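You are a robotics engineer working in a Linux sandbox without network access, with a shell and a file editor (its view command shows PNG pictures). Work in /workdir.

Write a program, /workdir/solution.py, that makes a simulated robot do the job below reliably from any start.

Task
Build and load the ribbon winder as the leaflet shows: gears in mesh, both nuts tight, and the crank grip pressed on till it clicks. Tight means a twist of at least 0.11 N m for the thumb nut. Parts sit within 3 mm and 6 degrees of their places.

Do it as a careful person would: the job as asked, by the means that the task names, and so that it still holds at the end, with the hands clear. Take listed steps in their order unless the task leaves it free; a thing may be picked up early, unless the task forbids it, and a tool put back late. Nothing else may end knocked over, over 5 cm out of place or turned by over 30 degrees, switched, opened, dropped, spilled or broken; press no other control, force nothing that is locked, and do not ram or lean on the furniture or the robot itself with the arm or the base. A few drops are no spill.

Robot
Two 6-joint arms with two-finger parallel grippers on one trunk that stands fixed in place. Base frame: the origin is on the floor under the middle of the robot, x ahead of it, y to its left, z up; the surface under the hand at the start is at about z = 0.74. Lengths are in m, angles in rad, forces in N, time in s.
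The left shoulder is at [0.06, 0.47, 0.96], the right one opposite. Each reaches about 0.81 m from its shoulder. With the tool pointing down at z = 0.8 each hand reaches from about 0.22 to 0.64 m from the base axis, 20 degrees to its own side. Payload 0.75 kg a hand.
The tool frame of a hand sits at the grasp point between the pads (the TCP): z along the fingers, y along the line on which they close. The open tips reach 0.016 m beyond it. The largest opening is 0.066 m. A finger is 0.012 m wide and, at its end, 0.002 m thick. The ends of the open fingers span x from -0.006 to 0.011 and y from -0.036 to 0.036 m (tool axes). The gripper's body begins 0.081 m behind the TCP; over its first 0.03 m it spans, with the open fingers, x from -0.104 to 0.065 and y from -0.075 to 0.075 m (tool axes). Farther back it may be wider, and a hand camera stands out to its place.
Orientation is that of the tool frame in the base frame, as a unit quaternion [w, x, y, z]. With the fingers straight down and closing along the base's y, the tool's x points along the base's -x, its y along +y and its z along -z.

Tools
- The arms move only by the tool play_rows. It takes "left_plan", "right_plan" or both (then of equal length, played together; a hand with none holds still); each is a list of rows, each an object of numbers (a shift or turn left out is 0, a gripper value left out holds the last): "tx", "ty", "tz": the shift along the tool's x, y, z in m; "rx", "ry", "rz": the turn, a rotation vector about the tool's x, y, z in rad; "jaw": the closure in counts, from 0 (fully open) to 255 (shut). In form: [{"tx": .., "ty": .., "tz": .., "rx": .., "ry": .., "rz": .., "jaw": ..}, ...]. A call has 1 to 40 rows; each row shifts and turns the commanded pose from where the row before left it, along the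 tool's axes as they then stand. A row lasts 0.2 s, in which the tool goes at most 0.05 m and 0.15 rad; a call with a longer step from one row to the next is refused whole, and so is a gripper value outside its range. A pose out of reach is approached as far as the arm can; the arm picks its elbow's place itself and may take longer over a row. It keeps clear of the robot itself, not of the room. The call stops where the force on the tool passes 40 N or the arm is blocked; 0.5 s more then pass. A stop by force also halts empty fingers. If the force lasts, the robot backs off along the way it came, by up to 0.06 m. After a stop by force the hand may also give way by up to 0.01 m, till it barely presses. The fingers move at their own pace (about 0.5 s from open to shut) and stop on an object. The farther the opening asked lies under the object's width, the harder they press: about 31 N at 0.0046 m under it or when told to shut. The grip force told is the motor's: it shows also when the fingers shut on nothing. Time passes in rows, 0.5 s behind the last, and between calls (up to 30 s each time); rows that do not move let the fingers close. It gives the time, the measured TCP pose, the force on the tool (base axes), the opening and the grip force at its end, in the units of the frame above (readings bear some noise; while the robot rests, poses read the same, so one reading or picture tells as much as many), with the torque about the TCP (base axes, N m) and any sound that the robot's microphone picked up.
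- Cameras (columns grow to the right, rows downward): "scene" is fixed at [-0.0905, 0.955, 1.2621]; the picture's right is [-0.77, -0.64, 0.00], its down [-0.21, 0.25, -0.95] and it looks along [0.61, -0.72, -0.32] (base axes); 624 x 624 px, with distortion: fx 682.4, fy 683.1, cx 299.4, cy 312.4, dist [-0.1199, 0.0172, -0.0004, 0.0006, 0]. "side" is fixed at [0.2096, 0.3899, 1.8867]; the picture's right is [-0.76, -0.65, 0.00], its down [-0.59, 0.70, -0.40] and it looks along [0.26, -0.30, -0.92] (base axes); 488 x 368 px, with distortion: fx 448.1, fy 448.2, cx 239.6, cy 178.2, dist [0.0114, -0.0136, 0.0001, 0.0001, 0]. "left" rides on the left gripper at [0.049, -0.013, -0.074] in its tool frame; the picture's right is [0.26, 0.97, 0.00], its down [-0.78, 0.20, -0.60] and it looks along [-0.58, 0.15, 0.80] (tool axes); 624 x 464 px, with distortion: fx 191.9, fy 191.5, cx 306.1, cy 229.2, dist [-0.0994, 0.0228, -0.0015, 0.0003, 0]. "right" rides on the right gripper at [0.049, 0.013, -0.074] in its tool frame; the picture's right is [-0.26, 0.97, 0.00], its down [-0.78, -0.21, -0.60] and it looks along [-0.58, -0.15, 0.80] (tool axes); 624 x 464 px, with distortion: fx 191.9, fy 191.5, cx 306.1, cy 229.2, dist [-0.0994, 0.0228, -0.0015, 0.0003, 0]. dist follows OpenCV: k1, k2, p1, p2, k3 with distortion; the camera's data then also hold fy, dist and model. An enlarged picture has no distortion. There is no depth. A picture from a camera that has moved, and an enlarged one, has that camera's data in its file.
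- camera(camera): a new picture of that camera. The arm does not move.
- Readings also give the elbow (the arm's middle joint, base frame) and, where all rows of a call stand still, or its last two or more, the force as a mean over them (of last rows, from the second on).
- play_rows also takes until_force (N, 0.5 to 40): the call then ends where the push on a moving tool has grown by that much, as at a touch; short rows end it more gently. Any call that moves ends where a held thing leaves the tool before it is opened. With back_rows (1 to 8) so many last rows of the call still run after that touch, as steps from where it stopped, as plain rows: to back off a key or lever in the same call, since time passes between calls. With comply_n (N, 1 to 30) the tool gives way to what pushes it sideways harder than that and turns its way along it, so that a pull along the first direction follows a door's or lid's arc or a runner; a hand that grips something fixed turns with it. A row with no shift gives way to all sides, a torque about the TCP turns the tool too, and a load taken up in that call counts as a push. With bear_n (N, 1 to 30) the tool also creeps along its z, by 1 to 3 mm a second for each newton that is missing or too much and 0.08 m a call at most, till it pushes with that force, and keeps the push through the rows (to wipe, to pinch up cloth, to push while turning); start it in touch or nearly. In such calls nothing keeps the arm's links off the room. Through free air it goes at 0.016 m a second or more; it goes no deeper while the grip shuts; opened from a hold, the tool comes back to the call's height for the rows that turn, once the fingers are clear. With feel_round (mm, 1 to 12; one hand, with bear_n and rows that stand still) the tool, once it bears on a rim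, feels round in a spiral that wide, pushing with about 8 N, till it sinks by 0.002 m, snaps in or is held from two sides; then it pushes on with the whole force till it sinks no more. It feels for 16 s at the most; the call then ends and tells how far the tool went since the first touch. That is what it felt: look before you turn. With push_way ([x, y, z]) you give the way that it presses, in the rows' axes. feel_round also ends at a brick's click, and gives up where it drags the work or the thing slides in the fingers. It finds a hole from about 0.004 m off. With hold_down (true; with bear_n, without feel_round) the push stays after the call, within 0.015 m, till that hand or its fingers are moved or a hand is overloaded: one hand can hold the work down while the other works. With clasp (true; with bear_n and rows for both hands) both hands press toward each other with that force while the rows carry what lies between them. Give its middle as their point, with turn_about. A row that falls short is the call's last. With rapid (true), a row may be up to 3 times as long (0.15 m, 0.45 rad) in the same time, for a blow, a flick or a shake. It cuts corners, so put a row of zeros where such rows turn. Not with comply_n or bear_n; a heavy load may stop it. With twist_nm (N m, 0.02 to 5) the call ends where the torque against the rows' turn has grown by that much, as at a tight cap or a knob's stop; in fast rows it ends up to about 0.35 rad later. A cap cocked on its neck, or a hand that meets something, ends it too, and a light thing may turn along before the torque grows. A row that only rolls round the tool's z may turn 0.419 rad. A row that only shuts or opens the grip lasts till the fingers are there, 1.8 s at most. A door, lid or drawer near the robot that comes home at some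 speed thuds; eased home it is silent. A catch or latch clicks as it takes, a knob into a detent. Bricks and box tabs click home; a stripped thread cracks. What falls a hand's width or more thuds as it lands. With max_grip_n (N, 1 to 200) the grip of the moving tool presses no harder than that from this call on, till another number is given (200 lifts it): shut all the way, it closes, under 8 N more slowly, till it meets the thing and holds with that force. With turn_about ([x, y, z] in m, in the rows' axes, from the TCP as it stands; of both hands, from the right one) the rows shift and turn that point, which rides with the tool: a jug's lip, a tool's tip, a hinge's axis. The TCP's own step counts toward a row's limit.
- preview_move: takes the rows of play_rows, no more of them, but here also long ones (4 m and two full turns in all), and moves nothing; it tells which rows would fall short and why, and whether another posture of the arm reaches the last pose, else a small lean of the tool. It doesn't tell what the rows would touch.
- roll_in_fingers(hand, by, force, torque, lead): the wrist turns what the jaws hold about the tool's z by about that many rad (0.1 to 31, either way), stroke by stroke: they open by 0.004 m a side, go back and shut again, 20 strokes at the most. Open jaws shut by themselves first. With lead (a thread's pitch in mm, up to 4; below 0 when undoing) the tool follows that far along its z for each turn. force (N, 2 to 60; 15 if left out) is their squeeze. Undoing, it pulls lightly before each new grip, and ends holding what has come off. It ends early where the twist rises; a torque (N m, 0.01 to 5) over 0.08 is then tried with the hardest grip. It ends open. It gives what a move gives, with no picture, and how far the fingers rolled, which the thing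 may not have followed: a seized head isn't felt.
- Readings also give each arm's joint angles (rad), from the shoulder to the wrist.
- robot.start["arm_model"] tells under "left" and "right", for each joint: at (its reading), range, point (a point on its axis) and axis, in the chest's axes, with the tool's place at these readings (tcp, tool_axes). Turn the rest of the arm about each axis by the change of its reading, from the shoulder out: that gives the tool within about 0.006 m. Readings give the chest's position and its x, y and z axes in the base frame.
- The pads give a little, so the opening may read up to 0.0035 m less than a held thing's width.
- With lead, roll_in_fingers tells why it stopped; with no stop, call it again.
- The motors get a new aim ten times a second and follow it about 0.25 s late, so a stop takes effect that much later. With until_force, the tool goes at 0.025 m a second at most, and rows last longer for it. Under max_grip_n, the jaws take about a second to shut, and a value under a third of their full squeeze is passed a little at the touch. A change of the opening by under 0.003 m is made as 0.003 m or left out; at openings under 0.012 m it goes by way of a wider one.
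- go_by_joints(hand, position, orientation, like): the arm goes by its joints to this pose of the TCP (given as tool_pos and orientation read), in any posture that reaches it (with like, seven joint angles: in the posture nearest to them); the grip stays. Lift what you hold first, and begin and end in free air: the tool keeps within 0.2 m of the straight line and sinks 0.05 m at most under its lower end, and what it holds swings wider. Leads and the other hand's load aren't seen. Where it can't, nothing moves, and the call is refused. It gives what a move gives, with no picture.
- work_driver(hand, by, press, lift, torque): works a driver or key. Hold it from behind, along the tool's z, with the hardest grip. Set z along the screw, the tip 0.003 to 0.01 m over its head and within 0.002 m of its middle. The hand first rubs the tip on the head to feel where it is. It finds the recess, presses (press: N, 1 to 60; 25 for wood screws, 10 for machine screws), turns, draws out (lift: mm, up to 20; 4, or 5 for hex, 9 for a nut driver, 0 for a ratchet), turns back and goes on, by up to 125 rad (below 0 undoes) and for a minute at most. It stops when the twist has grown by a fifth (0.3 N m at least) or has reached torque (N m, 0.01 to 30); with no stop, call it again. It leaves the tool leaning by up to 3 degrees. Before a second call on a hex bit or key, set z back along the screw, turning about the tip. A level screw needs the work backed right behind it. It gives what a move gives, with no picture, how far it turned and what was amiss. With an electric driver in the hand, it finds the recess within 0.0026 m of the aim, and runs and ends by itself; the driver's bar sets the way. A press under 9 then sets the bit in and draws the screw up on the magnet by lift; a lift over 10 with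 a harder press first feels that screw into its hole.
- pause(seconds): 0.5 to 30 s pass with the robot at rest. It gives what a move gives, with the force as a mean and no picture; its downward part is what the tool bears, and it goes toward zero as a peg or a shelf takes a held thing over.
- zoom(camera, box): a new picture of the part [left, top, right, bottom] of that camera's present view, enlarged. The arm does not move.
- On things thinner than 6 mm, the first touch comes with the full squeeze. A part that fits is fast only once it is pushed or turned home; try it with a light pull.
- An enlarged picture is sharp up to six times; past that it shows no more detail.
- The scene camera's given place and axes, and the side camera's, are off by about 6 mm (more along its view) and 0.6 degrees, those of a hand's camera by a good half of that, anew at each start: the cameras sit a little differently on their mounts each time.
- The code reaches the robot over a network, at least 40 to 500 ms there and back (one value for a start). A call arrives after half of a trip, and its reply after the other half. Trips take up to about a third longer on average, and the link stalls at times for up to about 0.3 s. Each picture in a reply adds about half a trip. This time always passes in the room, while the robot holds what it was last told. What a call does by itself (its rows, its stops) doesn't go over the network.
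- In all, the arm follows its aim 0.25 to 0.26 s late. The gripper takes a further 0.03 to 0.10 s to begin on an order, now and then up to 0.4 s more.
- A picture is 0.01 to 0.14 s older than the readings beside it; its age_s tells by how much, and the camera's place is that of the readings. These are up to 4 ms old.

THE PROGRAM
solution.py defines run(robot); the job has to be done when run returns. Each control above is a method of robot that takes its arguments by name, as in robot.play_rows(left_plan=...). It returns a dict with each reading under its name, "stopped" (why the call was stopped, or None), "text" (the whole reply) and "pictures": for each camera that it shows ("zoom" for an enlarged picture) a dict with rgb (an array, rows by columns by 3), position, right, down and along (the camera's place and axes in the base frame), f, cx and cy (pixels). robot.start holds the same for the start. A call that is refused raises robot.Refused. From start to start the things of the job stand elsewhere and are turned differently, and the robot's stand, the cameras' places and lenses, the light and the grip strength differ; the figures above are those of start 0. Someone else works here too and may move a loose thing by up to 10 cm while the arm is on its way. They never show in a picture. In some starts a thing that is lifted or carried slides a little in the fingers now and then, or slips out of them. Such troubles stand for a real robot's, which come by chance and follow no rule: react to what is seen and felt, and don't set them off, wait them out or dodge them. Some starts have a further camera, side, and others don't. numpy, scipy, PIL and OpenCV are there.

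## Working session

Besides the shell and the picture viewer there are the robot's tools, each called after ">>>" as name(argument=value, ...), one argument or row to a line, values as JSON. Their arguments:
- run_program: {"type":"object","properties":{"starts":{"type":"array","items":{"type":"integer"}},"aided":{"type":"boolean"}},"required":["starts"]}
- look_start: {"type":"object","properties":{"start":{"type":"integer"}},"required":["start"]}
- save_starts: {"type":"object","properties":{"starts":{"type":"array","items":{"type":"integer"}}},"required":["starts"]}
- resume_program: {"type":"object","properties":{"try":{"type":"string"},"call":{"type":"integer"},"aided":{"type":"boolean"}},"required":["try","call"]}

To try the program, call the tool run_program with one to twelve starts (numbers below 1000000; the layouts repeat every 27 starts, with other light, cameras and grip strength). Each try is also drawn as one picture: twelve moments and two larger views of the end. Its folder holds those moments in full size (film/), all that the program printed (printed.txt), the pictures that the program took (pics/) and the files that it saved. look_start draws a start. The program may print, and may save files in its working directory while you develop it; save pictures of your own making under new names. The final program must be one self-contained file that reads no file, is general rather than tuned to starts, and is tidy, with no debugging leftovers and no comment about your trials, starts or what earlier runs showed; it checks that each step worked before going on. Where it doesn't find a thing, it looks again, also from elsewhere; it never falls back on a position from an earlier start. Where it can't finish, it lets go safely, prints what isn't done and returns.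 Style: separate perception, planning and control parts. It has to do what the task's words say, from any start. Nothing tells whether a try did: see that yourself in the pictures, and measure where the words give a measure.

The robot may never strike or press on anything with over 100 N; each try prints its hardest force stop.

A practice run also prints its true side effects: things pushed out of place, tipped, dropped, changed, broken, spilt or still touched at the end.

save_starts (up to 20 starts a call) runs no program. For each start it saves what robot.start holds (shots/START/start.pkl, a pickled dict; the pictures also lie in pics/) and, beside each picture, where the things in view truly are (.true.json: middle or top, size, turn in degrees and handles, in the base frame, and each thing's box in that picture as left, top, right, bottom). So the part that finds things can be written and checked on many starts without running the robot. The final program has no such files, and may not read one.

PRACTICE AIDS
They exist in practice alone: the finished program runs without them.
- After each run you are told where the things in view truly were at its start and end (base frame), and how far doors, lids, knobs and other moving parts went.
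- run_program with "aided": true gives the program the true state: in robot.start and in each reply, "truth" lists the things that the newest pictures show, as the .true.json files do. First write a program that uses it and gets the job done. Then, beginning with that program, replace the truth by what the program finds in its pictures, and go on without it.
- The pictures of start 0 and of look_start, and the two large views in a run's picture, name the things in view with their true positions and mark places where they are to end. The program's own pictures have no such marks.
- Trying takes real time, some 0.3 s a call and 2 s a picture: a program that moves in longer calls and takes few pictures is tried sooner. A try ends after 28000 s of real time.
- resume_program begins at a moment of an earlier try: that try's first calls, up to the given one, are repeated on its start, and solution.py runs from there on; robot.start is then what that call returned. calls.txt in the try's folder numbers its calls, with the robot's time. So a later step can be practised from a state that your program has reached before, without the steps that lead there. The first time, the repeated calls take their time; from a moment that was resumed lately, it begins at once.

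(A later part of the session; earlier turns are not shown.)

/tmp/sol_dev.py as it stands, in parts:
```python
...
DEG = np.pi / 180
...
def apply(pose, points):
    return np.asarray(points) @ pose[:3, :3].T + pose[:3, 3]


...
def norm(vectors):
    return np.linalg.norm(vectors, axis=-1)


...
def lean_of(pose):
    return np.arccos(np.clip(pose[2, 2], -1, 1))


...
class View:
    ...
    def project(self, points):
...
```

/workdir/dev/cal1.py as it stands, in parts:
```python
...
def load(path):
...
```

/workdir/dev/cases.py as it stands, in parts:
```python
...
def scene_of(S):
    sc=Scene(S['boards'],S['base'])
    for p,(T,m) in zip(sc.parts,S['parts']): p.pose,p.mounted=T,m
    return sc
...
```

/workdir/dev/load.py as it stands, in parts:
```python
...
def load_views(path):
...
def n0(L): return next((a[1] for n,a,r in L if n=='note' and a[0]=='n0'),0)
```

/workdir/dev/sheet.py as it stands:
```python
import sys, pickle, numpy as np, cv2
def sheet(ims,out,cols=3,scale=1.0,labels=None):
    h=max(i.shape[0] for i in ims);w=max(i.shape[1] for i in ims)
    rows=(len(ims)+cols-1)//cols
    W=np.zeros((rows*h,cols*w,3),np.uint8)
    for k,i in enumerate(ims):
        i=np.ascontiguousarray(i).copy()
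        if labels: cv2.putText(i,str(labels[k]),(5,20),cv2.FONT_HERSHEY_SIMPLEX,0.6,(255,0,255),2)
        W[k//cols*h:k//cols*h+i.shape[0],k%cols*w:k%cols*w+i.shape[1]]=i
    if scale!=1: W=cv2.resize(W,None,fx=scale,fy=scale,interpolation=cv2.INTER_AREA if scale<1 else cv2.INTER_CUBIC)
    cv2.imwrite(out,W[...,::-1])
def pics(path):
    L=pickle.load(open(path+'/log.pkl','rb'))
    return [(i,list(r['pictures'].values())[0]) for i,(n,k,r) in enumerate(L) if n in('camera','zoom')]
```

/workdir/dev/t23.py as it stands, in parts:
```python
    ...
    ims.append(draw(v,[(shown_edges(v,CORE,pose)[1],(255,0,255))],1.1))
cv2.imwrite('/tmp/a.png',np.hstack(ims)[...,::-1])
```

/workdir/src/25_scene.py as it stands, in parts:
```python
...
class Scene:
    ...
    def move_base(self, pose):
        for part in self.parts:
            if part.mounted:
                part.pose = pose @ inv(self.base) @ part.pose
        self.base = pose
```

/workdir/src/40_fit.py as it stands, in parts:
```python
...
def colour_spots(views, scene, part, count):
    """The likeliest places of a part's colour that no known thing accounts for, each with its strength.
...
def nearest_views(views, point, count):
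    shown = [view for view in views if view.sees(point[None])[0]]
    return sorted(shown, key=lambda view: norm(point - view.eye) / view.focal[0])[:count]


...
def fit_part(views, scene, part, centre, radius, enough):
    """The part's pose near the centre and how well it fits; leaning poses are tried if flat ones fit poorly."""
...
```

```bash
cd /workdir; cat src/50_plan.py
```

```text
# ======================================================================================
# Planning
# ======================================================================================

MARGINS = (0.012, 0.006, 0.003, 0.0015)
OPENING = 0.016
RELEASE = 0.008
UPRIGHT_REACH = 0.565
TRUNK_FRONT = 0.165
SPARE_PINCHES = {NUT: [(24.5, 8.5), (24.5, 11)], GRIP: [(12.4, 23), (13, 10)], SMALL_GEAR: [(38, 4)],
                 SPINDLE: [(57, 23.5)], FLANGE: [(57, 1.5)]}
SPINS = [frame(rz(angle)) for angle in np.arange(-180, 180, 12) * DEG]


def hand_pose(point, yaw, tilt=0.0):
    """The tool with its fingertips about the point, tilted outward along the heading."""
    axes = rz(yaw) @ ry(np.pi - tilt)
    return frame(axes, np.asarray(point) - axes @ PINCH)


def rest_pose(side):
    return hand_pose((0.3, SIDES[side] * 0.45, 1.0), 0)


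def between(start, end, share):
    return twisted(start, twist_between(start, end) * share)


@functools.cache
def gripper_skin(millimetres):
    """Points all over the gripper at that opening, in the tool frame."""
    fingers = [hull.skin(step) for hull, step in zip(finger_hulls(millimetres * MM), (1.5 * MM, 4 * MM) * 2)]
    return np.vstack(fingers + [hull.skin(5 * MM) for hull in BODY_HULLS]).astype(np.float32)


class Room:
    """Tells how near a pose brings the gripper, coming from above, to what a relief holds."""

    def __init__(self, relief, margins=MARGINS):
        self.relief, self.top = relief, relief.heights.max()
        self.grown = {margin: cv2.dilate(relief.heights, disc(margin, MAP_STEP)) for margin in margins}

    def clearance(self, pose, gap, load=np.zeros((0, 3)), headroom=1.2 * MM):
        points = apply(pose, np.vstack([gripper_skin(round(min(gap, FULL_GAP) / MM)), load]))
        points = points[points[:, 2] < self.top + headroom]
        cells = self.relief.cells(points)
        return next((margin for margin, heights in self.grown.items()
                     if (points[:, 2] > heights[cells] + headroom).all()), 0)


def strain(model, pose, lift=0.07):
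    """How awkward the arm's posture is at the pose and above it; infinite where it can't get there."""
    if apply(pose, BODY_HULLS[0].corners)[:, 0].min() < TRUNK_FRONT:
        return np.inf
    worst = 0
    for height in (0, lift):
        q = model.inverse(raised(pose, height))
        if q is None or (abs(q - model.offsets - USED_RANGE.mean(1)) > np.ptp(USED_RANGE, axis=1) / 2).any():
            return np.inf
        worst = max(worst, 8 * max(0, 0.95 - q[2]) ** 2 + 0.15 * q[5] ** 2 + 0.5 * q[3] ** 2 + 4 * max(0, 0.5 - q[4])
                    + 20 * max(0, q[1] - 1.12))
    return worst


def pose_cost(model, room, pose, gap, own=None):
    """The cost of having the open gripper at the pose: posture, tilt and nearness to things."""
    tilt = np.arccos(np.clip(-pose[2, 2], -1, 1))
    if tilt > 56 * DEG or abs(pose[2, 1]) > 0.5:
        return np.inf
    cost = strain(model, pose) + tilt ** 2 + 8 * pose[2, 1] ** 2
    if cost == np.inf or own and not (own.clearance(pose, gap) and own.clearance(pose, gap - OPENING + RELEASE)):
        return np.inf
    clearance = room.clearance(pose, gap)
    return cost + 0.005 / clearance if clearance else np.inf


@dataclass
class Take:
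    """How one arm takes a part."""
    cost: float
    model: ArmModel
    pose: np.ndarray       # the tool's
    swung: np.ndarray      # the part's, once the fingers are shut
    grasp: np.ndarray      # the tool's in the part's frame, but for a turn about the part's axis
    width: float
    opening: float


@dataclass
class Move:
    """How a part is taken, and the pose in which it is put down."""
    cost: float
    take: Take
    goal: np.ndarray
    staging: bool = False

    @property
    def put(self):
        return self.goal @ self.take.grasp


def grasps(part, staging):
    """Ways to pinch a part, each as the tool's pose in the part's frame, the width pinched and a cost."""
    if part.shape is NUT and not staging:
        return [(hand_pose((-PINCH[0], 0, (part.pinch[1] - 1.5) * MM), 0), part.pinch[0] * MM, 0)]
    tilts = [0, 10, 20, 30, 40, 45, 50] if lean_of(part.pose) < 10 * DEG else range(-180, 180, 5)
    ways = []
    for cost, (width, height) in enumerate([part.pinch] + SPARE_PINCHES.get(part.shape, []) * staging):
        for tilt in tilts:
            depth = 4 if cost else 1.5
            if part.shape is GRIP:
                depth = np.interp(abs(abs(tilt) - 90), (0, 20, 50), (4.8, 3.7, 2.4))
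            ways.append((hand_pose(height * MM * UP, 0, tilt * DEG) @ shift(0, 0, depth * MM), width * MM, cost))
    return ways + (end_grasps(part, [0], [0], [0]) if part.shape is GRIP and staging else [])


def end_grasps(part, askews, asides, tilts):
    """Ways to pinch a lying part by its ends: so many degrees from corner to corner, so many millimetres aside."""
    across = frame(rot((np.pi / 2, 0, 0)), part.middle)
    return [(across @ hand_pose(np.array([aside, 0, -3]) * MM, (yaw + askew) * DEG, tilt * DEG), 2 * part.middle[2],
             1 + (abs(askew) + abs(aside)) / 10)
            for yaw, askew, aside, tilt in itertools.product((0, 180), askews, asides, tilts)]


def plan_takes(scene, models, part, ways, skew=0, slack=0):
    """The takes of a part that the ways to pinch it allow, cheapest first.

    With a skew, the closing fingers swing it round by that angle. They may come to rest the slack too high.
    """
    sunk = slack + np.clip((scene.ground().resting(part.shape, part.pose) - part.pose)[2, 3], 0, 3 * MM)
    pose, alone = raised(part.pose, sunk), Relief(0)
    alone.add_points(apply(pose, part.shape.skin))
    room, own = Room(scene.relief([part])), Room(alone, MARGINS[-1:])
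    takes = []
    for grasp, width, extra in ways:
        opening = (width + 0.01 * abs(np.sin(skew))) / np.cos(skew) + OPENING
        tips = [pose @ spin @ grasp @ shift(*PINCH) for spin in SPINS]
        tools = [frame(rz(skew) @ tip[:3, :3], tip[:3, 3]) @ shift(*-PINCH) for tip in tips]
        for model in models if opening < FULL_GAP or not skew else ():
            costs = [pose_cost(model, room, tool, opening, own) for tool in tools]
            if min(costs) < np.inf:
                tool, spin = raised(tools[np.argmin(costs)], -sunk), SPINS[np.argmin(costs)]
                takes.append(Take(min(costs) + extra, model, tool, tool @ inv(spin @ grasp), grasp, width, opening))
    return sorted(takes, key=lambda take: take.cost)


def cheapest_put(model, room, grasp, gap, goals):
    """The cost and the part's pose for the best of the goals, each a pose with a cost of its own."""
    poses = [(goal @ spin, extra) for goal, extra in goals for spin in SPINS]
    return min(((extra + pose_cost(model, room, pose @ grasp, gap), pose) for pose, extra in poses),
               key=lambda put: put[0], default=(np.inf, None))


def plan_move(room, takes, goals):
    """The cheapest way to bring a part to one of the goals by one of the takes, or None."""
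    best = Move(np.inf, None, None)
    for take in takes:
        if take.cost + min((extra for _, extra in goals), default=np.inf) < best.cost:
            cost, goal = cheapest_put(take.model, room, take.grasp, take.width + OPENING, goals)
            best = min(best, Move(take.cost + cost, take, goal), key=lambda move: move.cost)
    return best if best.take else None


def plan_put(scene, model, part, held, width, tiers):
    """The tool's pose and the part's for bringing a held part to a goal of the first list that has one in reach."""
    room = Room(scene.relief([part]))
    for goals in tiers:
        cost, goal = cheapest_put(model, room, inv(held), width + OPENING, goals)
        if cost < np.inf:
            return goal @ inv(held), goal
    raise Trouble(f"the {part.name} cannot be put down as it is held")


def aligned(tool, held, goal):
    """The tool's pose, changed as little as can be, that puts the held part's origin and axis at the goal's."""
    axes = tool[:3, :3] @ held[:3, :3]
    return frame(turn_onto(axes[:, 2], goal[:3, 2]) @ axes, goal[:3, 3]) @ inv(held)


def plan_look(scene, models, point):
    """An arm and a pose of its tool from which its camera sees the point well, or as well as it can."""
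    room = Room(scene.relief())
    options = [(model, hand_pose(point + height * UP, bearing(point - model.shoulder), tilt * DEG) @ shift(0, 0, -back))
               for model in models for height in (0.03, 0.06) for tilt in (0, 15, 30, 45)
               for back in (0.01, 0.05, 0.12, 0.2)]
    costs = [pose_cost(model, room, pose, FULL_GAP) + 20 * norm(pose[:3, 3] - point) for model, pose in options]
    if min(costs) == np.inf:
        raise Trouble("a thing lies out of reach")
    model, pose = options[np.argmin(costs)]
    return model.side, pose


def staging_spots(scene, models, part, keep_out):
    """A few free, flat places, each with a cost for how unhandy it is for the right arm."""
    ground, patch = scene.ground(), disc(0.045, MAP_STEP)
    rough = cv2.dilate(scene.relief([part]).heights, patch) - cv2.erode(ground.heights, patch)
    spots = ground_grid(0, 0.015, ((0.3, 0.6), (-0.5, 0.45))).reshape(-1, 3)
    spots[:, 2] = ground.under(spots)
    spots = spots[(rough[ground.cells(spots)] < MM) & scene.holds(spots) & ~plate_covers(scene.base, spots, 0.05)]
    spots = spots[~keep_out(spots, 0.05)]
    away = norm((spots - models[0].shoulder)[:, :2])
    costs = 8 * abs(away - 0.47) + 30 * np.maximum(away - 0.53, 0) + 2 * norm((spots - scene.base[:3, 3])[:, :2])
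    chosen = []
    for index in np.argsort(costs):
        if all(norm(spots[index] - other) > 0.1 for other, _ in chosen):
            chosen.append((spots[index], costs[index]))
    return chosen


def staging_tiers(scene, models, part, keep_out):
    """Lists of goals on free places, the most wanted first.

    They have the part upright, then leaning so that it falls upright, then on its side, then further over.
    A goal on its side also costs what it then takes to pick the part up for standing it up.
    """
    spots, ground, room = staging_spots(scene, models, part, keep_out), scene.ground(), Room(scene.relief([part]))

    def leaning(lean, some):
        return [(raised(ground.resting(part.shape, frame(turn, spot) @ shift(*-part.middle)), MM * (lean > 0)), cost)
                for turn in attitudes([lean], 30) for spot, cost in some]

    def next_cost(goal):
        width, height = np.array(part.pinch) * MM
        tools = [goal @ hand_pose(height * UP, spin, tilt * DEG) for spin in (0, np.pi) for tilt in (-40, 50)]
        return min(pose_cost(model, room, tool, width + OPENING) for model in models for tool in tools)

    yield leaning(0, spots[:3])
    yield leaning(0, spots[3:])
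    for lean in range(20, part.rights_from + 1, 15):
        yield leaning(lean, spots[:2])
    if part.shape in (GRIP, NUT):
        for some in (spots[:2], spots[2:6]):
            yield [(goal, cost + next_cost(goal)) for goal, cost in leaning(89, some)]
    for lean in range(105, 181, 15):
        yield leaning(lean, spots[:2])


def take_tiers(scene, models, part):
    """Lists of takes for moving a part, the surest first. The last ones get the grip from close behind an edge."""
    skews = [(0,), (20, -20), (40, -40), (55, -55)] if part.shape is GRIP else [(0,)]
    for slack, some in itertools.product((0, 2.5 * MM), skews):
        yield [take for skew in some for take in plan_takes(scene, models, part, grasps(part, True), skew * DEG, slack)]
    for slack in (0, 2.5 * MM, 5 * MM, 8 * MM) if part.shape is GRIP else ():
        yield plan_takes(scene, models, part, end_grasps(part, (0, 12, -12), (0, 4, -4), (0, 4, 8)), 0, slack)


def plan_staging(scene, models, part, keep_out):
    """A move that leaves the part handier than it is, or None."""
    room = Room(scene.relief([part]))
    for takes in take_tiers(scene, models, part):
        for goals in staging_tiers(scene, models, part, keep_out) if takes else ():
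            move = plan_move(room, takes, goals)
            if move:
                move.staging = True
                return move
    return None


def plan_fetch(scene, models, part):
    """The move that brings the part to its seat or, failing that, to a handier place; None if there is neither.

    The grip is stood up first, so that the hand can press it straight down.
    """
    lying = part.shape is GRIP and lean_of(part.pose) > 20 * DEG
    takes = [] if lying else plan_takes(scene, models, part, grasps(part, False))
    return (plan_move(Room(scene.relief([part])), takes, [(scene.seat(part), 0)])
            or plan_staging(scene, models, part, nowhere))


def nowhere(points, margin):
    return np.zeros(len(points), bool)


def plate_covers(pose, points, margin):
    local = apply(inv(pose), points)[..., :2]
    return norm(np.maximum(abs(local) - np.array(PLATE_SIZE[:2]) * MM / 2, 0)) < margin


def base_in_reach(models, base, slack=0.0):
    """Whether the right hand reaches both studs from straight above, and the left its posts at a slant."""
    posts = apply(base, np.array([[x, 0, 0] for x in (CRANK_X, SPINDLE_X, SUPPLY_X)]) * MM)
    right, left = (norm((posts - model.shoulder)[:, :2]) for model in models)
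    return right[:2].max() < UPRIGHT_REACH - 0.01 + slack and left[1:].max() < 0.68 + slack


def plan_drag(scene, models):
    """Poses of the base along the way to where the hands reach its posts, clear of the boards."""
    rims = np.vstack([apply(board, BOARD.points) for board in scene.boards])
    corners = np.array(rectangle(*PLATE_SIZE)) * MM
    start, ways = scene.base, []
    for x, y in ground_grid(0, 0.01, ((0.27, 0.46), (-0.16, 0.08))).reshape(-1, 3)[:, :2]:
        end = frame(start[:3, :3], (x, y, start[2, 3]))
        if base_in_reach(models, end) and apply(end, corners)[:, 0].min() > NEAR_EDGE + 0.02:
            for bend in (0, 0.5, 1):
                knee = frame(start[:3, :3], start[:3, 3] + (bend * (x - start[0, 3]), 0, 0))
                way = [between(a, b, share) for a, b in ((start, knee), (knee, end)) for share in (0.25, 0.5, 0.75, 1)]
                tight = sum(plate_covers(pose, rims, margin).any() / margin
                            for pose in way[1:] if pose[0, 3] < start[0, 3] - 0.01 for margin in (0.002, 0.012, 0.03))
                ways.append((norm(end[:3, 3] - start[:3, 3]) + 0.01 * bend + 0.0003 * tight, way))
    if not ways:
        raise Trouble("there is no place for the base within reach")
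    return min(ways, key=lambda way: way[0])[1]


def plan_towing_grasp(scene, models):
    """The arm and the tool's pose for pulling the base by a bare post, as low as can be."""
    room = Room(scene.relief())
    shaft = apply(scene.base, scene.tow_post())
    options = []
    for model, height, turn, tilt in itertools.product(models, (36, 44, 52, 62), range(-30, 31, 10), range(0, 51, 5)):
        heading = bearing(shaft - model.shoulder) + turn * DEG
        pose = hand_pose(shaft + height * MM * UP, heading, tilt * DEG) @ shift(0, 0, 8 * MM)
        options.append((pose_cost(model, room, pose, 0.024) + height / 15 + (turn / 30) ** 2, model.side, pose))
    cost, side, pose = min(options, key=lambda option: option[0])
    if cost == np.inf:
        raise Trouble("the base is out of reach")
    return side, pose


def towing_pose(model, grasp, start, place):
    """The tool's pose, from its grasp of a post at the start, when the post has come to a new place."""
    turn = bearing(place - model.shoulder) - bearing(start - model.shoulder)
    return shift(*(place - start)[:2], 0) @ swivelled(grasp, start, turn)


def eased(count):
    """Shares of a way for so many rows at full speed, with a gentle start and end."""
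    steps = np.r_[0.4, np.ones(max(0, count - 1)), 0.5, 0.2] if count > 1 else np.array([0.7, 0.3])
    return np.cumsum(steps) / steps.sum()


def joints_for(model, pose):
    q = model.inverse(pose)
    if q is None:
        raise Trouble(f"the {model.side} arm cannot reach that far")
    return q


def joints_toward(model, pose):
    """Joint angles for the pose or, where the arm would be all but stretched, for one nearer the shoulder."""
    wrist = pose[:3, 3] - HAND * pose[:3, 2] - model.shoulder
    excess = norm(wrist[:2]) - np.sqrt(0.6035 ** 2 - wrist[2] ** 2)
    return joints_for(model, shift(*(-max(0, excess) * unit(wrist[:2])), 0) @ pose)


def straight_path(model, start, end, step):
    """Joint angles, row by row, that take the tool straight from one pose to another."""
    whole = twist_between(start, end)
    count = int(max(norm(whole[3:]) / step, norm(whole[:3]) / (5 * step))) + 1
    return [joints_toward(model, between(start, end, share)) for share in eased(count)]


def swing_path(model, start, end):
    """Joint angles, row by row, that turn evenly while the fingertips change their height evenly."""
    first, last = joints_toward(model, start), joints_toward(model, end)
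    heights = apply(start, PINCH)[2], apply(end, PINCH)[2]
    rough = [model.forward(q) for q in np.linspace(first, last, 9)]
    lengths = sum(norm(twist_between(a, b).reshape(2, 3)) for a, b in itertools.pairwise(rough))
    path = []
    for share in eased(int(max(lengths / [0.12, 0.035])) + 1):
        q = first + (last - first) * share
        passed = model.forward(q)
        level = joints_toward(model, raised(passed, np.interp(share, (0, 1), heights) - apply(passed, PINCH)[2]))
        path.append(q if abs(level - q).max() > 0.5 else level)
    return path


def plan_travel(model, room, start, end, gap, load=np.zeros((0, 3))):
    """A path up from one pose, across as low as is safe, and down to another."""
    tips = apply(start, PINCH)[2], apply(end, PINCH)[2]
    for level in min(tips) + np.arange(0, 0.2, 0.015):
        up, over = (raised(pose, max(0, level - tip)) for pose, tip in zip((start, end), tips))
        across = swing_path(model, up, over)
        poses = [model.forward(q) for a, b in itertools.pairwise(across) for q in (a, (a + b) / 2)]
        if all(room.clearance(pose, gap, load, 0.012) == MARGINS[0] for pose in poses):
            return ((straight_path(model, start, up, 0.015) if level > tips[0] else []) + across
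                    + (straight_path(model, over, end, 0.015) if level > tips[1] else []))
    raise Trouble("there is no free way for the arm")
```

```bash
cd /workdir; ls runs/064_start245 | head -30; cat runs/064_start245/printed.txt | cut -c1-200 | head -40; cut -c1-170 runs/064_start245/notes.txt | head -120; cat dev/load.py dev/cases.py dev/logger.py
```

```text
calls.txt
film
film.png
log.pkl
notes.txt
pics
printed.txt
solution.py
state_survey.pkl
large gear, attempt 1: the right arm stopped: stopped in row 8 (right hand): the held thing left the tool; the commanded pose is now the measured one
large gear, attempt 2: a thing lies out of reach
large gear, attempt 3: a thing lies out of reach
large gear, attempt 4: a thing lies out of reach
large gear, attempt 5: a thing lies out of reach
large gear, attempt 6: a thing lies out of reach
large gear, attempt 7: a thing lies out of reach
large gear, attempt 8: a thing lies out of reach
Stopped: the large gear could not be fitted.
Not done: large gear, small gear, geared spindle, empty core, top flange, spindle nut, crank nut, crank grip, supply roll.
30 found <662.9 -253.3 751.1 y-151 l0.2> <547.9 -315.1 751.4 y0 l0.1> <673.5 233.0 750.5 y-0 l0.1> <583.8 257.9 751.0 y-0 l0.1> <630.3 333.4 750.7 y0 l0.0> <569.3 -255.8 
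30 state survey
33 base 0.72 <621.3 21.5 738.7 y-22 l0.3> (-0.2 0.2 0.0|-1.2 -0.7 1.6)
37 gap 0.0053
52 base 0.68 <491.0 -9.2 737.6 y-15 l0.0>
55 base 0.7 <491.1 -8.9 737.7 y-15 l0.2> (-0.1 0.1 0.3|0.1 0.3 0.1)
61 gap 0.0056
75 base 0.74 <359.9 -34.6 738.7 y-15 l0.3>
78 examine large gear 0.61 <660.5 -253.6 752.0 y-1 l0.2>
86 take large gear (0.1 -0.3 0.0|1.1 -0.2 1.9) 0.022 0.038 <659.1 -254.2 783.9 y-157 l160.2>
88 gap 0.0205
91 held large gear 0.62 <428.6 -53.5 835.6 y20 l0.6>
92 base 0.84 <359.7 -33.7 738.7 y-15 l0.3> (-0.2 0.2 -0.2|-0.2 0.9 0.0)
93 trouble the right arm stopped: stopped in row 8 (right hand): the held thing left the tool; the commanded pose is now the measured one
97 base 0.72 <359.4 -34.4 738.6 y-15 l0.2>
100 base 0.8 <359.3 -34.3 738.2 y-15 l0.4> (-0.4 0.2 -0.3|-0.1 0.1 -0.4)
100 check large gear 0.09 <429.6 -52.9 780.0 y-143 l0.6> <0.3 0.3 28.7 y-128 l0.3>
118 examine large gear 0.23 <502.8 358.3 780.9 y-175 l68.9>
136 examine large gear 0.29 <400.4 -89.2 775.3 y-177 l113.3>
154 examine large gear 0.29 <600.6 276.4 800.5 y-145 l90.1>
172 examine large gear 0.39 <399.6 -89.6 774.8 y-159 l130.5>
189 examine large gear 0.32 <452.9 -134.0 757.1 y-144 l70.0>
203 trouble a thing lies out of reach
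205 base 0.76 <359.9 -34.1 738.6 y-15 l0.1>
205 trouble a thing lies out of reach
207 base 0.75 <359.8 -34.4 738.6 y-15 l0.2>
207 trouble a thing lies out of reach
209 base 0.75 <359.5 -34.4 738.5 y-15 l0.1>
209 trouble a thing lies out of reach
211 base 0.74 <359.7 -34.4 738.6 y-15 l0.2>
211 trouble a thing lies out of reach
213 base 0.75 <359.7 -34.2 738.7 y-15 l0.2>
213 trouble a thing lies out of reach
215 base 0.73 <359.4 -34.5 738.5 y-15 l0.2>
215 trouble a thing lies out of reach
import sys,glob,pickle,time; sys.path.insert(0,'/workdir/dev')
from sheet import sheet
def source(upto=99): return ''.join(open(f).read() for f in sorted(glob.glob('/workdir/src/*.py')) if int(f.split('/')[-1][:2])<=upto)
open('/tmp/sol_dev.py','w').write(source()); sys.path.insert(0,'/tmp')
import sol_dev; sol_dev.note=lambda *a:None
from sol_dev import *
np.set_printoptions(suppress=True,linewidth=190,precision=2)
def load_survey(path):
    L=pickle.load(open(path+'/log.pkl','rb'));S=L[0][2];M={h:ArmModel(h,S) for h in SIDES};V=[];F={};th={};last=S
    for n,a,r in L:
        if n=='note' and a[0] in('cal','found'): break
        if r and 'time_s' in r: last=r
        if r and 'truth' in r: 
            c={}
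            for t in r['truth']: c.setdefault(t['name'],[]).append(t)
            for k in c:
                if len(c[k])>=len(th.get(k,[])): th[k]=c[k]
        if n=='camera': V.append(View(r['pictures'][a['camera']],M[a['camera']],last))
        if n=='zoom' and a['camera'] not in F: F[a['camera']]=View(r['pictures']['zoom'],M[a['camera']],last)
    return M,V,F,th
def draw(v,items,scale=1,mask=False):
    im=np.clip(v.image,0,255).astype(np.uint8)
    if mask:
        g=np.dstack(np.meshgrid(np.arange(v.size[0]*1.),np.arange(v.size[1]*1.)));im[~v.clear(g,5),2]+=70
    im=cv2.resize(im,None,fx=scale,fy=scale,interpolation=cv2.INTER_CUBIC)
    for px,col in items:
        for u in px: cv2.circle(im,tuple(np.round(((u+.5)*scale-.5)*8).astype(int).tolist()),6,col,-1,cv2.LINE_AA,3)
    return im
def calib(p):
    M,V,F,th=load_survey(p);ok=[calibrate_mount(F[h]) for h in M]
    for v in V: v.update()
    for h in M: balance_white(M[h],[v for v in V if v.model is M[h]])
    return M,V,F,th,calibrate_arms(list(M.values()),list(F.values()),V),ok
def plot(series,w=760,h=160):
    im=np.full((h,w,3),255,np.uint8);lo=min(np.min(s) for s in series)-1;hi=max(np.max(s) for s in series)+1
    for g in np.arange(np.ceil(lo/10)*10,hi,10): y=int((hi-g)/(hi-lo)*h);cv2.line(im,(0,y),(w,y),(220,220,220));cv2.putText(im,'%d'%g,(0,y),0,.35,(0,0,0))
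    for s,c in zip(series,((0,0,255),(255,0,0),(0,160,0))):
        P=np.c_[np.linspace(20,w-5,len(s)),(hi-np.array(s))/(hi-lo)*h].astype(np.int32);cv2.polylines(im,[P],False,c,1,cv2.LINE_AA)
        for p in P: cv2.circle(im,tuple(p.tolist()),2,c,-1)
    return im
def load_views(path):
    "all views of a run with the logged calibration; each has .tag (last note) and .i"
    L=[l for l in pickle.load(open(path+'/log.pkl','rb')) if l[0]!='note' or isinstance(l[1][0],str)];S=L[0][2];M={h:ArmModel(h,S) for h in SIDES};last=S;V=[];tag=None;poses=None
    for n,a,r in L:
        if n=='note' and a[0]=='cal':
            poses=a[2]
            for h in M: M[h].errors,M[h].tint=a[1][h]
    for i,(n,a,r) in enumerate(L):
        if n=='note': tag=a
        elif 'time_s' in r: last=r
        if n in('camera','zoom') and a['camera'] in M:
            v=View(list(r['pictures'].values())[0],M[a['camera']],last);v.tag=tag;v.i=i;v.kind=n;V.append(v)
    return M,V,poses,L
def n0(L): return next((a[1] for n,a,r in L if n=='note' and a[0]=='n0'),0)
# every examine view of the aided runs, with scene and truth
from load import *
def scene_of(S):
    sc=Scene(S['boards'],S['base'])
    for p,(T,m) in zip(sc.parts,S['parts']): p.pose,p.mounted=T,m
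    return sc
def cases(paths,names=None):
    for path in paths:
        M,V,poses,L=load_views(path);calls=np.cumsum([l[0] not in('note','start') for l in L])+n0(L)
        states=sorted((pickle.load(open(f,'rb')) for f in glob.glob(path+'/state_*.pkl')),key=lambda s:s['n'])
        for v in V:
            a=L[v.i+1][1] if v.i+1<len(L) and L[v.i+1][0]=='note' else None
            if not a or a[0]!='examine' or (names and not any(n in a[1] for n in names)): continue
            sc=scene_of([s for s in states if s['n']<=calls[v.i]][-1]);p=next(q for q in sc.parts if q.name==a[1])
            b=[x[1] for x in L[:v.i] if x[0]=='note' and x[1][0]=='base']
            if b: sc.move_base(b[-1][2])
            c=apply(a[3],p.middle);T=[t for t in v.reply.get('truth',[]) if t['name']==('thumb nut' if p.shape is NUT else p.name)]
            t=min(T,key=lambda t:norm(t['centre']-c)) if T else None
            yield path[5:],calls[v.i],v,sc,p,a,t

import pickle
LOG=[]
class Logger:
    def __init__(s,robot):
        s._r=robot;s.start=robot.start;s.Refused=robot.Refused;LOG.append(('start',{},robot.start));s.n=0
    def __getattr__(s,n):
        def f(**k):
            r=getattr(s._r,n)(**k);LOG.append((n,k,r));s.n+=1;return r
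        return f
def _f(a):
    if isinstance(a,np.ndarray) and a.shape==(4,4): return '<%.1f %.1f %.1f y%.0f l%.1f>'%(*(a[:3,3]/MM),yaw_of(a)/DEG,lean_of(a)/DEG)
    if isinstance(a,np.ndarray) and a.shape==(6,): return '(%.1f %.1f %.1f|%.1f %.1f %.1f)'%(*(a[:3]/DEG),*(a[3:]/MM))
    if isinstance(a,np.ndarray) and a.shape==(3,): return '[%.1f %.1f %.1f]'%tuple(a/MM if abs(a).max()<.2 else a)
    if isinstance(a,float): return '%.4g'%a
    return str(a)
NOTES=[];N0=[0]
def ncalls(): return N0[0]+sum(l[0] not in('note','start') for l in LOG)
def note(*a):
    a=a if isinstance(a[0],str) else ('-',*a)
    LOG.append(('note',a,None));NOTES.append('%d %s'%(ncalls(),' '.join(map(_f,a))))
def dump():
    pickle.dump(LOG,open('log.pkl','wb'));open('notes.txt','w').write('\n'.join(NOTES)+'\n')
def save_state(job,name,extra=None):
    n=ncalls();sc=job.scene;note('state',name)
    pickle.dump(dict(arms={h:(a.model.errors,a.model.tint,a.model.given_mount,a.model.shoulder,a.lens,a.command,a.lag,a.doubt) for h,a in job.arms.items()},boards=sc.boards,base=sc.base,parts=[(p.pose,p.mounted) for p in sc.parts],start=job.start0,n=n,extra=extra,reply=job.link.reply),open('state_%s.pkl'%name,'wb'))
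def load_state(robot,path,n=None):
    S=pickle.load(open(path,'rb'));now=robot.start;robot.start=S['start'];job=Job(robot);job.link.reply=now if 'time_s' in now else S.get('reply') or job.link.call('pause',seconds=.5);job.extra=S.get('extra');job.start0=S['start'];LOG[0]=('start',{},S['start']);LOG.append(('pause',{},job.link.reply));N0[0]=S.get('n',n)-1;note('n0',N0[0]);NOTES.pop()
    for h,a in job.arms.items(): a.model.errors,a.model.tint,a.model.given_mount,a.model.shoulder,a.lens,a.command,a.lag,a.doubt=S['arms'][h]
    job.scene=Scene(S['boards'],S['base'])
    for p,(T,m) in zip(job.scene.parts,S['parts']): p.pose,p.mounted=T,m
    note('cal',{h:(a.model.errors,a.model.tint) for h,a in job.arms.items()},S['boards']+[S['base']]);NOTES.pop()
    return job
def begin(robot):
    job=Job(robot);job.start0=robot.start;job.survey()
    note('cal',{h:(a.model.errors,a.model.tint) for h,a in job.arms.items()},job.scene.boards+[job.scene.base]);NOTES.pop();save_state(job,'survey');return job

def truth(job,name):
    return [(*t['centre'],t.get('yaw'),t.get('tilt')) for t in job.link.reply.get('truth',[]) if t['name']==name]
def guarded(f):
    def run(robot):
        try: f(Logger(robot))
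        except Exception:
            import traceback;print(traceback.format_exc()[-900:])
        finally: dump()
    return run
def extra_text(r): return [l for l in r['text'].split('\n') if not l.startswith(('left_','right_','chest','time_s')) and 'joints allow' not in l]
```

```bash
cd /workdir; cat src/30_view.py; cat > dev/t25.py <<'EOF'
from cases import *
path='runs/064_start245'
M,V,poses,L=load_views(path);calls=np.cumsum([l[0] not in('note','start') for l in L])+n0(L)
S=pickle.load(open(path+'/state_survey.pkl','rb'));sc=scene_of(S)
b=[x[1] for x in L if x[0]=='note' and x[1][0]=='base'];sc.move_base(b[7][2])
p=sc.parts[0];p.pose=None
for v in V: v.call=calls[v.i]
print([(v.call,v.kind,v.model.side) for v in V if v.call>95])
true=np.array([.437,-.117,.756])
for lo,hi in ((101,116),(119,134),(137,152),(155,170),(173,187)):
    views=[v for v in V if lo<=v.call<=hi and v.kind=='camera']
    print(lo,hi,len(views))
    for spot,s in colour_spots(views,sc,p,6):
        near=nearest_views(views,spot,3)
        r=[fit_part(near,sc,p,spot,.008,e) for e in (0,.55)] if norm(spot-true)<.05 else []
        print('  ',spot*1e3,round(float(s),2),[(apply(T,p.middle)*1e3,round(lean_of(T)/DEG),round(sh,2)) for T,sh in r])
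EOF
time python dev/t25.py
```

```text
# ======================================================================================
# Perception: pictures and edges
# ======================================================================================

class View:
    """A picture from a hand's camera, with the readings of the moment."""

    def __init__(self, picture, model, reply):
        self.model, self.reply = model, reply
        self.gap = reply[model.side + "_finger_gap"]
        self.image = cv2.GaussianBlur(picture["rgb"].astype(np.float32), (0, 0), 0.6)
        self.size = np.array(self.image.shape[1::-1])
        self.focal = np.array([picture["f"], picture.get("fy", picture["f"])])
        self.centre = np.array([picture["cx"], picture["cy"]]) - 0.5
        self.distortion = np.array(picture.get("dist", np.zeros(5)), float)
        self.finger_depth = None
        self.update()

    def update(self):
        """Takes over the arm's present calibration."""
        self.tool = self.model.true_pose(self.reply)
        self.pose = self.tool @ self.model.mount
        self.eye = self.pose[:3, 3]

    def project(self, points):
        local = (points - self.eye) @ self.pose[:3, :3]
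        flat = local[..., :2] / np.maximum(local[..., 2:], np.maximum(1e-4, norm(local)[..., None] / 3))
        x, y = flat[..., 0], flat[..., 1]
        k1, k2, p1, p2, k3 = self.distortion
        r2 = x * x + y * y
        gain = 1 + r2 * (k1 + r2 * (k2 + r2 * k3))
        return np.stack([x * gain + 2 * p1 * x * y + p2 * (r2 + 2 * x * x),
                         y * gain + 2 * p2 * x * y + p1 * (r2 + 2 * y * y)], -1) * self.focal + self.centre

    def rays(self, pixels):
        """Unit rays through the pixels, in the camera's axes."""
        flat = ((pixels - self.centre) / self.focal).reshape(-1, 1, 2)
        flat = cv2.undistortPointsIter(flat, np.eye(3), self.distortion, None, None, (3, 12, 1e-5))[:, 0]
        return unit(np.c_[flat, np.ones(len(flat))]).reshape(*pixels.shape[:-1], 3)

    def sample(self, pixels, image=None, mode=cv2.INTER_LINEAR):
        image = self.image if image is None else image
        grid = pixels.reshape(len(pixels), -1, 2).astype(np.float32)
        values = cv2.remap(image, grid, None, mode, borderMode=cv2.BORDER_REPLICATE)
        return values.reshape(pixels.shape[:-1] + image.shape[2:])

    def clear(self, pixels, distance):
        """Which pixels lie in the picture with no finger nearer than the distance."""
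        if self.finger_depth is None:
            mount = self.model.mount
            grid = np.dstack(np.meshgrid(*(np.arange(0.0, size + 2, 3) for size in self.size)))
            rays = self.rays(grid) @ mount[:3, :3].T
            depth = np.min([hull.entry(mount[:3, 3], rays, 0.5 * MM) for hull in finger_hulls(self.gap)], 0)
            depth[rays[..., 2] < -0.05] = 0
            self.finger_depth = cv2.erode(np.minimum(depth, 9).astype(np.float32), np.ones((3, 3)))
        inside = np.all((pixels > 2) & (pixels < self.size - 3), -1)
        return inside & (self.sample(pixels / 3, self.finger_depth, cv2.INTER_NEAREST) > distance)

    def sees(self, points):
        return self.clear(self.project(points), norm(points - self.eye))

    def tints(self):
        """Per pixel: the logarithms of green over red and of blue over red, and the brightness."""
        logs = np.log(self.image + 4)
        return np.dstack([logs[..., 1:] - logs[..., :1] - self.model.tint, self.image.max(2)]).astype(np.float32)

    def paint(self, colour):
        """A picture of how much each pixel has of a colour."""
        green, blue, bright = self.tints().transpose(2, 0, 1)
        return {"red": lambda: ramp(green, -0.5, -0.8),
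                "reddish": lambda: ramp(green, -0.3, -0.6),
                "yellow": lambda: ramp(green - blue, 0.45, 0.9) * ramp(green, -0.6, -0.45),
                "blue": lambda: ramp(blue - green, 0.2, 0.4) * ramp(blue, 0.4, 0.7),
                "plain": lambda: 1 - 2 * np.max([self.paint(hue) for hue in ("red", "yellow", "blue")], 0),
                "wood": lambda: ramp(blue, -0.15, -0.25),
                "white": lambda: 2 * np.log(self.image[..., 2] + 20),
                "black": lambda: -np.log(bright + 10)}[colour]()

    def uncovered(self, bodies):
        """A picture that is zero where the bodies show, and one elsewhere."""
        mask = np.ones(self.image.shape[:2], np.float32)
        for shape, pose in bodies:
            for radius, bottom, top, x, y in shape.solids:
                rims = np.vstack([circle(16) * (radius + 1.5 * MM) + [x, y, z] for z in (bottom, top + MM)])
                if (apply(inv(self.pose) @ pose, rims)[:, 2] > 0).all():
                    cv2.fillConvexPoly(mask, cv2.convexHull(np.int32(self.project(apply(pose, rims)))), 0)
        return mask

    def gradients(self):
        soft = cv2.GaussianBlur(np.sqrt(self.image), (0, 0), np.clip(self.focal[0] / 400, 0.6, 2.5))
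        return [cv2.Sobel(soft, cv2.CV_32F, *order, scale=np.clip(self.focal[0] / 400, 1, 2.5))
                for order in ((1, 0), (0, 1))]


@dataclass
class Matches:
    """Edge points of a model against the edges found beside them in one picture."""
    rows: np.ndarray       # pixels that each point moves across its edge, per twist of the model
    misses: np.ndarray     # pixels from each point to the edge found
    weights: np.ndarray    # zero where no edge was found
    pixels: np.ndarray

    def normal_equations(self, tolerance):
        weights = self.weights / (1 + (self.misses / tolerance) ** 2) / tolerance ** 2
        return self.rows.T @ (self.rows * weights[:, None]), self.rows.T @ (weights * self.misses)

    def support(self, tolerance):
        """How many of the points lie on an edge."""
        return np.sum(self.weights * np.exp(-0.5 * (self.misses / tolerance) ** 2))


def shown_edges(view, shape, pose, others=(), behind_fingers=True):
    """The model's edge points that the view shows: places, pixels and edge normals in the picture."""
    points, tangents = shape.edges(apply(inv(pose), view.eye))
    points, tangents = apply(pose, points), tangents @ pose[:3, :3].T
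    pixels = view.project(points)
    along = view.project(points + 0.1 * MM * tangents) - pixels
    keep = np.ones(len(points), bool)
    if behind_fingers and len(points):
        keep = view.clear(pixels, norm(points - view.eye) + 3 * MM)
    for other, place in others:
        keep &= ~other.hides(apply(inv(place), points), apply(inv(place), view.eye), 0.7 * MM)
    return points[keep], pixels[keep], unit(along[keep] @ [[0, 1], [-1, 0]])


def match_edges(view, shape, pose, reach, others=(), region=None, behind_fingers=True):
    """Looks across each shown edge point, so many pixels either way, for the best edge.

    With a region (a picture of values from 0 to 1) only its border counts.
    """
    points, pixels, normals = shown_edges(view, shape, pose, others, behind_fingers)
    if not len(points):
        return Matches(np.zeros((0, 6)), np.zeros(0), np.zeros(0), pixels)
    step = 0.5 if reach < 8 else 1.0
    offsets = np.arange(-reach - 2, reach + 2.01, step)
    line = pixels[:, None] + normals[:, None] * offsets[:, None]
    colours = view.sample(line)
    strength = norm(ndimage.gaussian_filter1d(colours, 0.6 / step, 1, order=1, mode="nearest")) / step
    contrast = strength / (2 * np.sqrt(colours.mean(2) + 8))
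    merit = np.sqrt(contrast) * np.exp(-0.5 * (offsets / (0.7 * reach)) ** 2)
    merit[:, 1:-1] *= (strength[:, 1:-1] >= strength[:, :-2]) & (strength[:, 1:-1] >= strength[:, 2:])
    merit[:, abs(offsets) > reach] = 0
    if behind_fingers:
        merit *= view.clear(line, norm(points - view.eye)[:, None] + 3 * MM)
    if region is not None:
        drop = view.sample(line - 2 * normals[:, None], region) - view.sample(line + 2 * normals[:, None], region)
        merit *= drop ** 2 * (drop > 0.3)
    index, best = np.arange(len(points)), np.clip(merit.argmax(1), 1, len(offsets) - 2)
    before, peak, after = (strength[index, best + side] for side in (-1, 0, 1))
    misses = offsets[best] + step * np.clip((after - before) / (2 * (2 * peak - before - after) + 1e-6), -1, 1)
    weights = (merit[index, best] > 0) * np.clip((contrast[index, best] - 0.1) / 0.4, 0, 1)
    moved = view.project(points[:, None] + 0.1 * MM * np.eye(3)) - pixels[:, None]
    slopes = np.einsum("nij,nj->ni", moved, normals) / (0.1 * MM)
    return Matches(np.c_[np.cross(points - pose[:3, 3], slopes), slopes], misses, weights, pixels)

[(np.int64(97), 'camera', 'right'), (np.int64(100), 'zoom', 'right'), (np.int64(102), 'camera', 'right'), (np.int64(104), 'camera', 'right'), (np.int64(106), 'camera', 'right'), (np.int64(108), 'camera', 'right'), (np.int64(110), 'camera', 'right'), (np.int64(112), 'camera', 'right'), (np.int64(114), 'camera', 'right'), (np.int64(118), 'zoom', 'left'), (np.int64(120), 'camera', 'left'), (np.int64(122), 'camera', 'left'), (np.int64(124), 'camera', 'left'), (np.int64(126), 'camera', 'left'), (np.int64(128), 'camera', 'left'), (np.int64(130), 'camera', 'left'), (np.int64(132), 'camera', 'left'), (np.int64(136), 'zoom', 'right'), (np.int64(138), 'camera', 'right'), (np.int64(140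), 'camera', 'right'), (np.int64(142), 'camera', 'right'), (np.int64(144), 'camera', 'right'), (np.int64(146), 'camera', 'right'), (np.int64(148), 'camera', 'right'), (np.int64(150), 'camera', 'right'), (np.int64(154), 'zoom', 'left'), (np.int64(156), 'camera', 'left'), (np.int64(158), 'camera', 'left'), (np.int64(160), 'camera', 'left'), (np.int64(162), 'camera', 'left'), (np.int64(164), 'camera', 'left'), (np.int64(166), 'camera', 'left'), (np.int64(168), 'camera', 'left'), (np.int64(172), 'zoom', 'right'), (np.int64(174), 'camera', 'right'), (np.int64(176), 'camera', 'right'), (np.int64(178), 'camera', 'right'), (np.int64(180), 'camera', 'right'), (np.int64(182), 'camera', 'right'), (np.int64(184), 'camera', 'right'), (np.int64(186), 'camera', 'right'), (np.int64(189), 'zoom', 'right'), (np.int64(191), 'camera', 'right'), (np.int64(193), 'camera', 'right'), (np.int64(195), 'camera', 'right'), (np.int64(197), 'camera', 'right'), (np.int64(199), 'camera', 'right'), (np.int64(201), 'camera', 'right'), (np.int64(203), 'camera', 'right'), (np.int64(205), 'camera', 'right'), (np.int64(207), 'camera', 'right'), (np.int64(209), 'camera', 'right'), (np.int64(211), 'camera', 'right'), (np.int64(213), 'camera', 'right'), (np.int64(215), 'camera', 'right')]
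101 116 7
   [494.   361.   760.13] 0.61 []
   [638.   274.   760.13] 0.42 []
   [ 443.   -125.    746.13] 0.36 [(array([ 440.67, -117.34,  760.01]), 0, np.float64(0.15)), (array([ 425.78, -111.72,  770.97]), 73, np.float64(0.26))]
   [ 512.   -350.    760.13] 0.26 []
   [608.   355.   760.13] 0.19 []
   [722.   205.   760.13] 0.17 []
119 134 7
   [ 386.   -110.    746.13] 1.44 []
   [ 443.   -161.    746.13] 0.49 [(array([ 446.87, -153.65,  762.06]), 0, np.float64(0.16)), (array([ 460.14, -128.85,  753.64]), 27, np.float64(0.34))]
   [512.   370.   760.13] 0.39 []
   [698.   196.   760.13] 0.25 []
   [605.   376.   760.13] 0.22 []
   [227.   496.   746.13] 0.18 []
137 152 7
   [494.   358.   760.13] 0.51 []
   [ 443.   -125.    746.13] 0.38 [(array([ 439.57, -122.39,  760.19]), 0, np.float64(0.17)), (array([ 444.5 , -116.93,  769.85]), 71, np.float64(0.27))]
   [638.   277.   760.13] 0.32 []
   [437.   187.   746.13] 0.27 []
   [218.   259.   746.13] 0.26 []
   [ 509.   -347.    760.13] 0.22 []
155 170 7
   [ 386.   -107.    746.13] 1.45 []
   [ 440.   -158.    746.13] 0.45 [(array([ 447.38, -154.46,  762.62]), 0, np.float64(0.17)), (array([ 443.28, -132.88,  760.34]), 109, np.float64(0.34))]
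   [512.   370.   760.13] 0.4 []
   [605.   364.   760.13] 0.32 []
   [620.   292.   760.13] 0.27 []
   [500.   319.   760.13] 0.24 []
173 187 7
   [ 440.   -125.    746.13] 0.41 [(array([ 442.98, -119.58,  759.19]), 0, np.float64(0.14)), (array([ 448.76, -122.26,  767.21]), 89, np.float64(0.29))]
   [218.   265.   746.13] 0.29 []
   [ 512.   -350.    760.13] 0.26 []
   [635.   271.   760.13] 0.24 []
   [500.   343.   760.13] 0.2 []
   [728.   202.   760.13] 0.18 []
real	0m31.055s
user	0m30.255s
sys	0m0.832s
```

```bash
cd /workdir; cat > dev/t26.py <<'EOF'
from cases import *
path='runs/064_start245'
M,V,poses,L=load_views(path);calls=np.cumsum([l[0] not in('note','start') for l in L])+n0(L)
S=pickle.load(open(path+'/state_survey.pkl','rb'));sc=scene_of(S)
b=[x[1] for x in L if x[0]=='note' and x[1][0]=='base'];sc.move_base(b[7][2])
p=sc.parts[0];p.pose=None
for v in V: v.call=calls[v.i]
true=np.array([.437,-.117,.756])
ims=[]
for v in V:
    if v.call in (97,102,112,114,136,138,174,189):
        im=np.clip(v.image,0,255).astype(np.uint8)
        if v.kind=='camera':
            c=v.project(true[None])[0];r=int(.06*v.focal[0]/norm(true-v.eye))
            im=cv2.getRectSubPix(im,(2*r,2*r),tuple(c.tolist()))
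        im=cv2.resize(im,(460,460) if v.kind=='camera' else (460,int(460*im.shape[0]/im.shape[1])),interpolation=cv2.INTER_CUBIC)
        o=np.zeros((460,460,3),np.uint8);o[:min(460,len(im))]=im[:460];cv2.putText(o,str(v.call),(5,20),0,.7,(255,0,0),2);ims.append(o)
cv2.imwrite('/tmp/a.png',np.vstack([np.hstack(ims[:4]),np.hstack(ims[4:8])])[...,::-1])
EOF
python dev/t26.py
```

```text
(no output)
```

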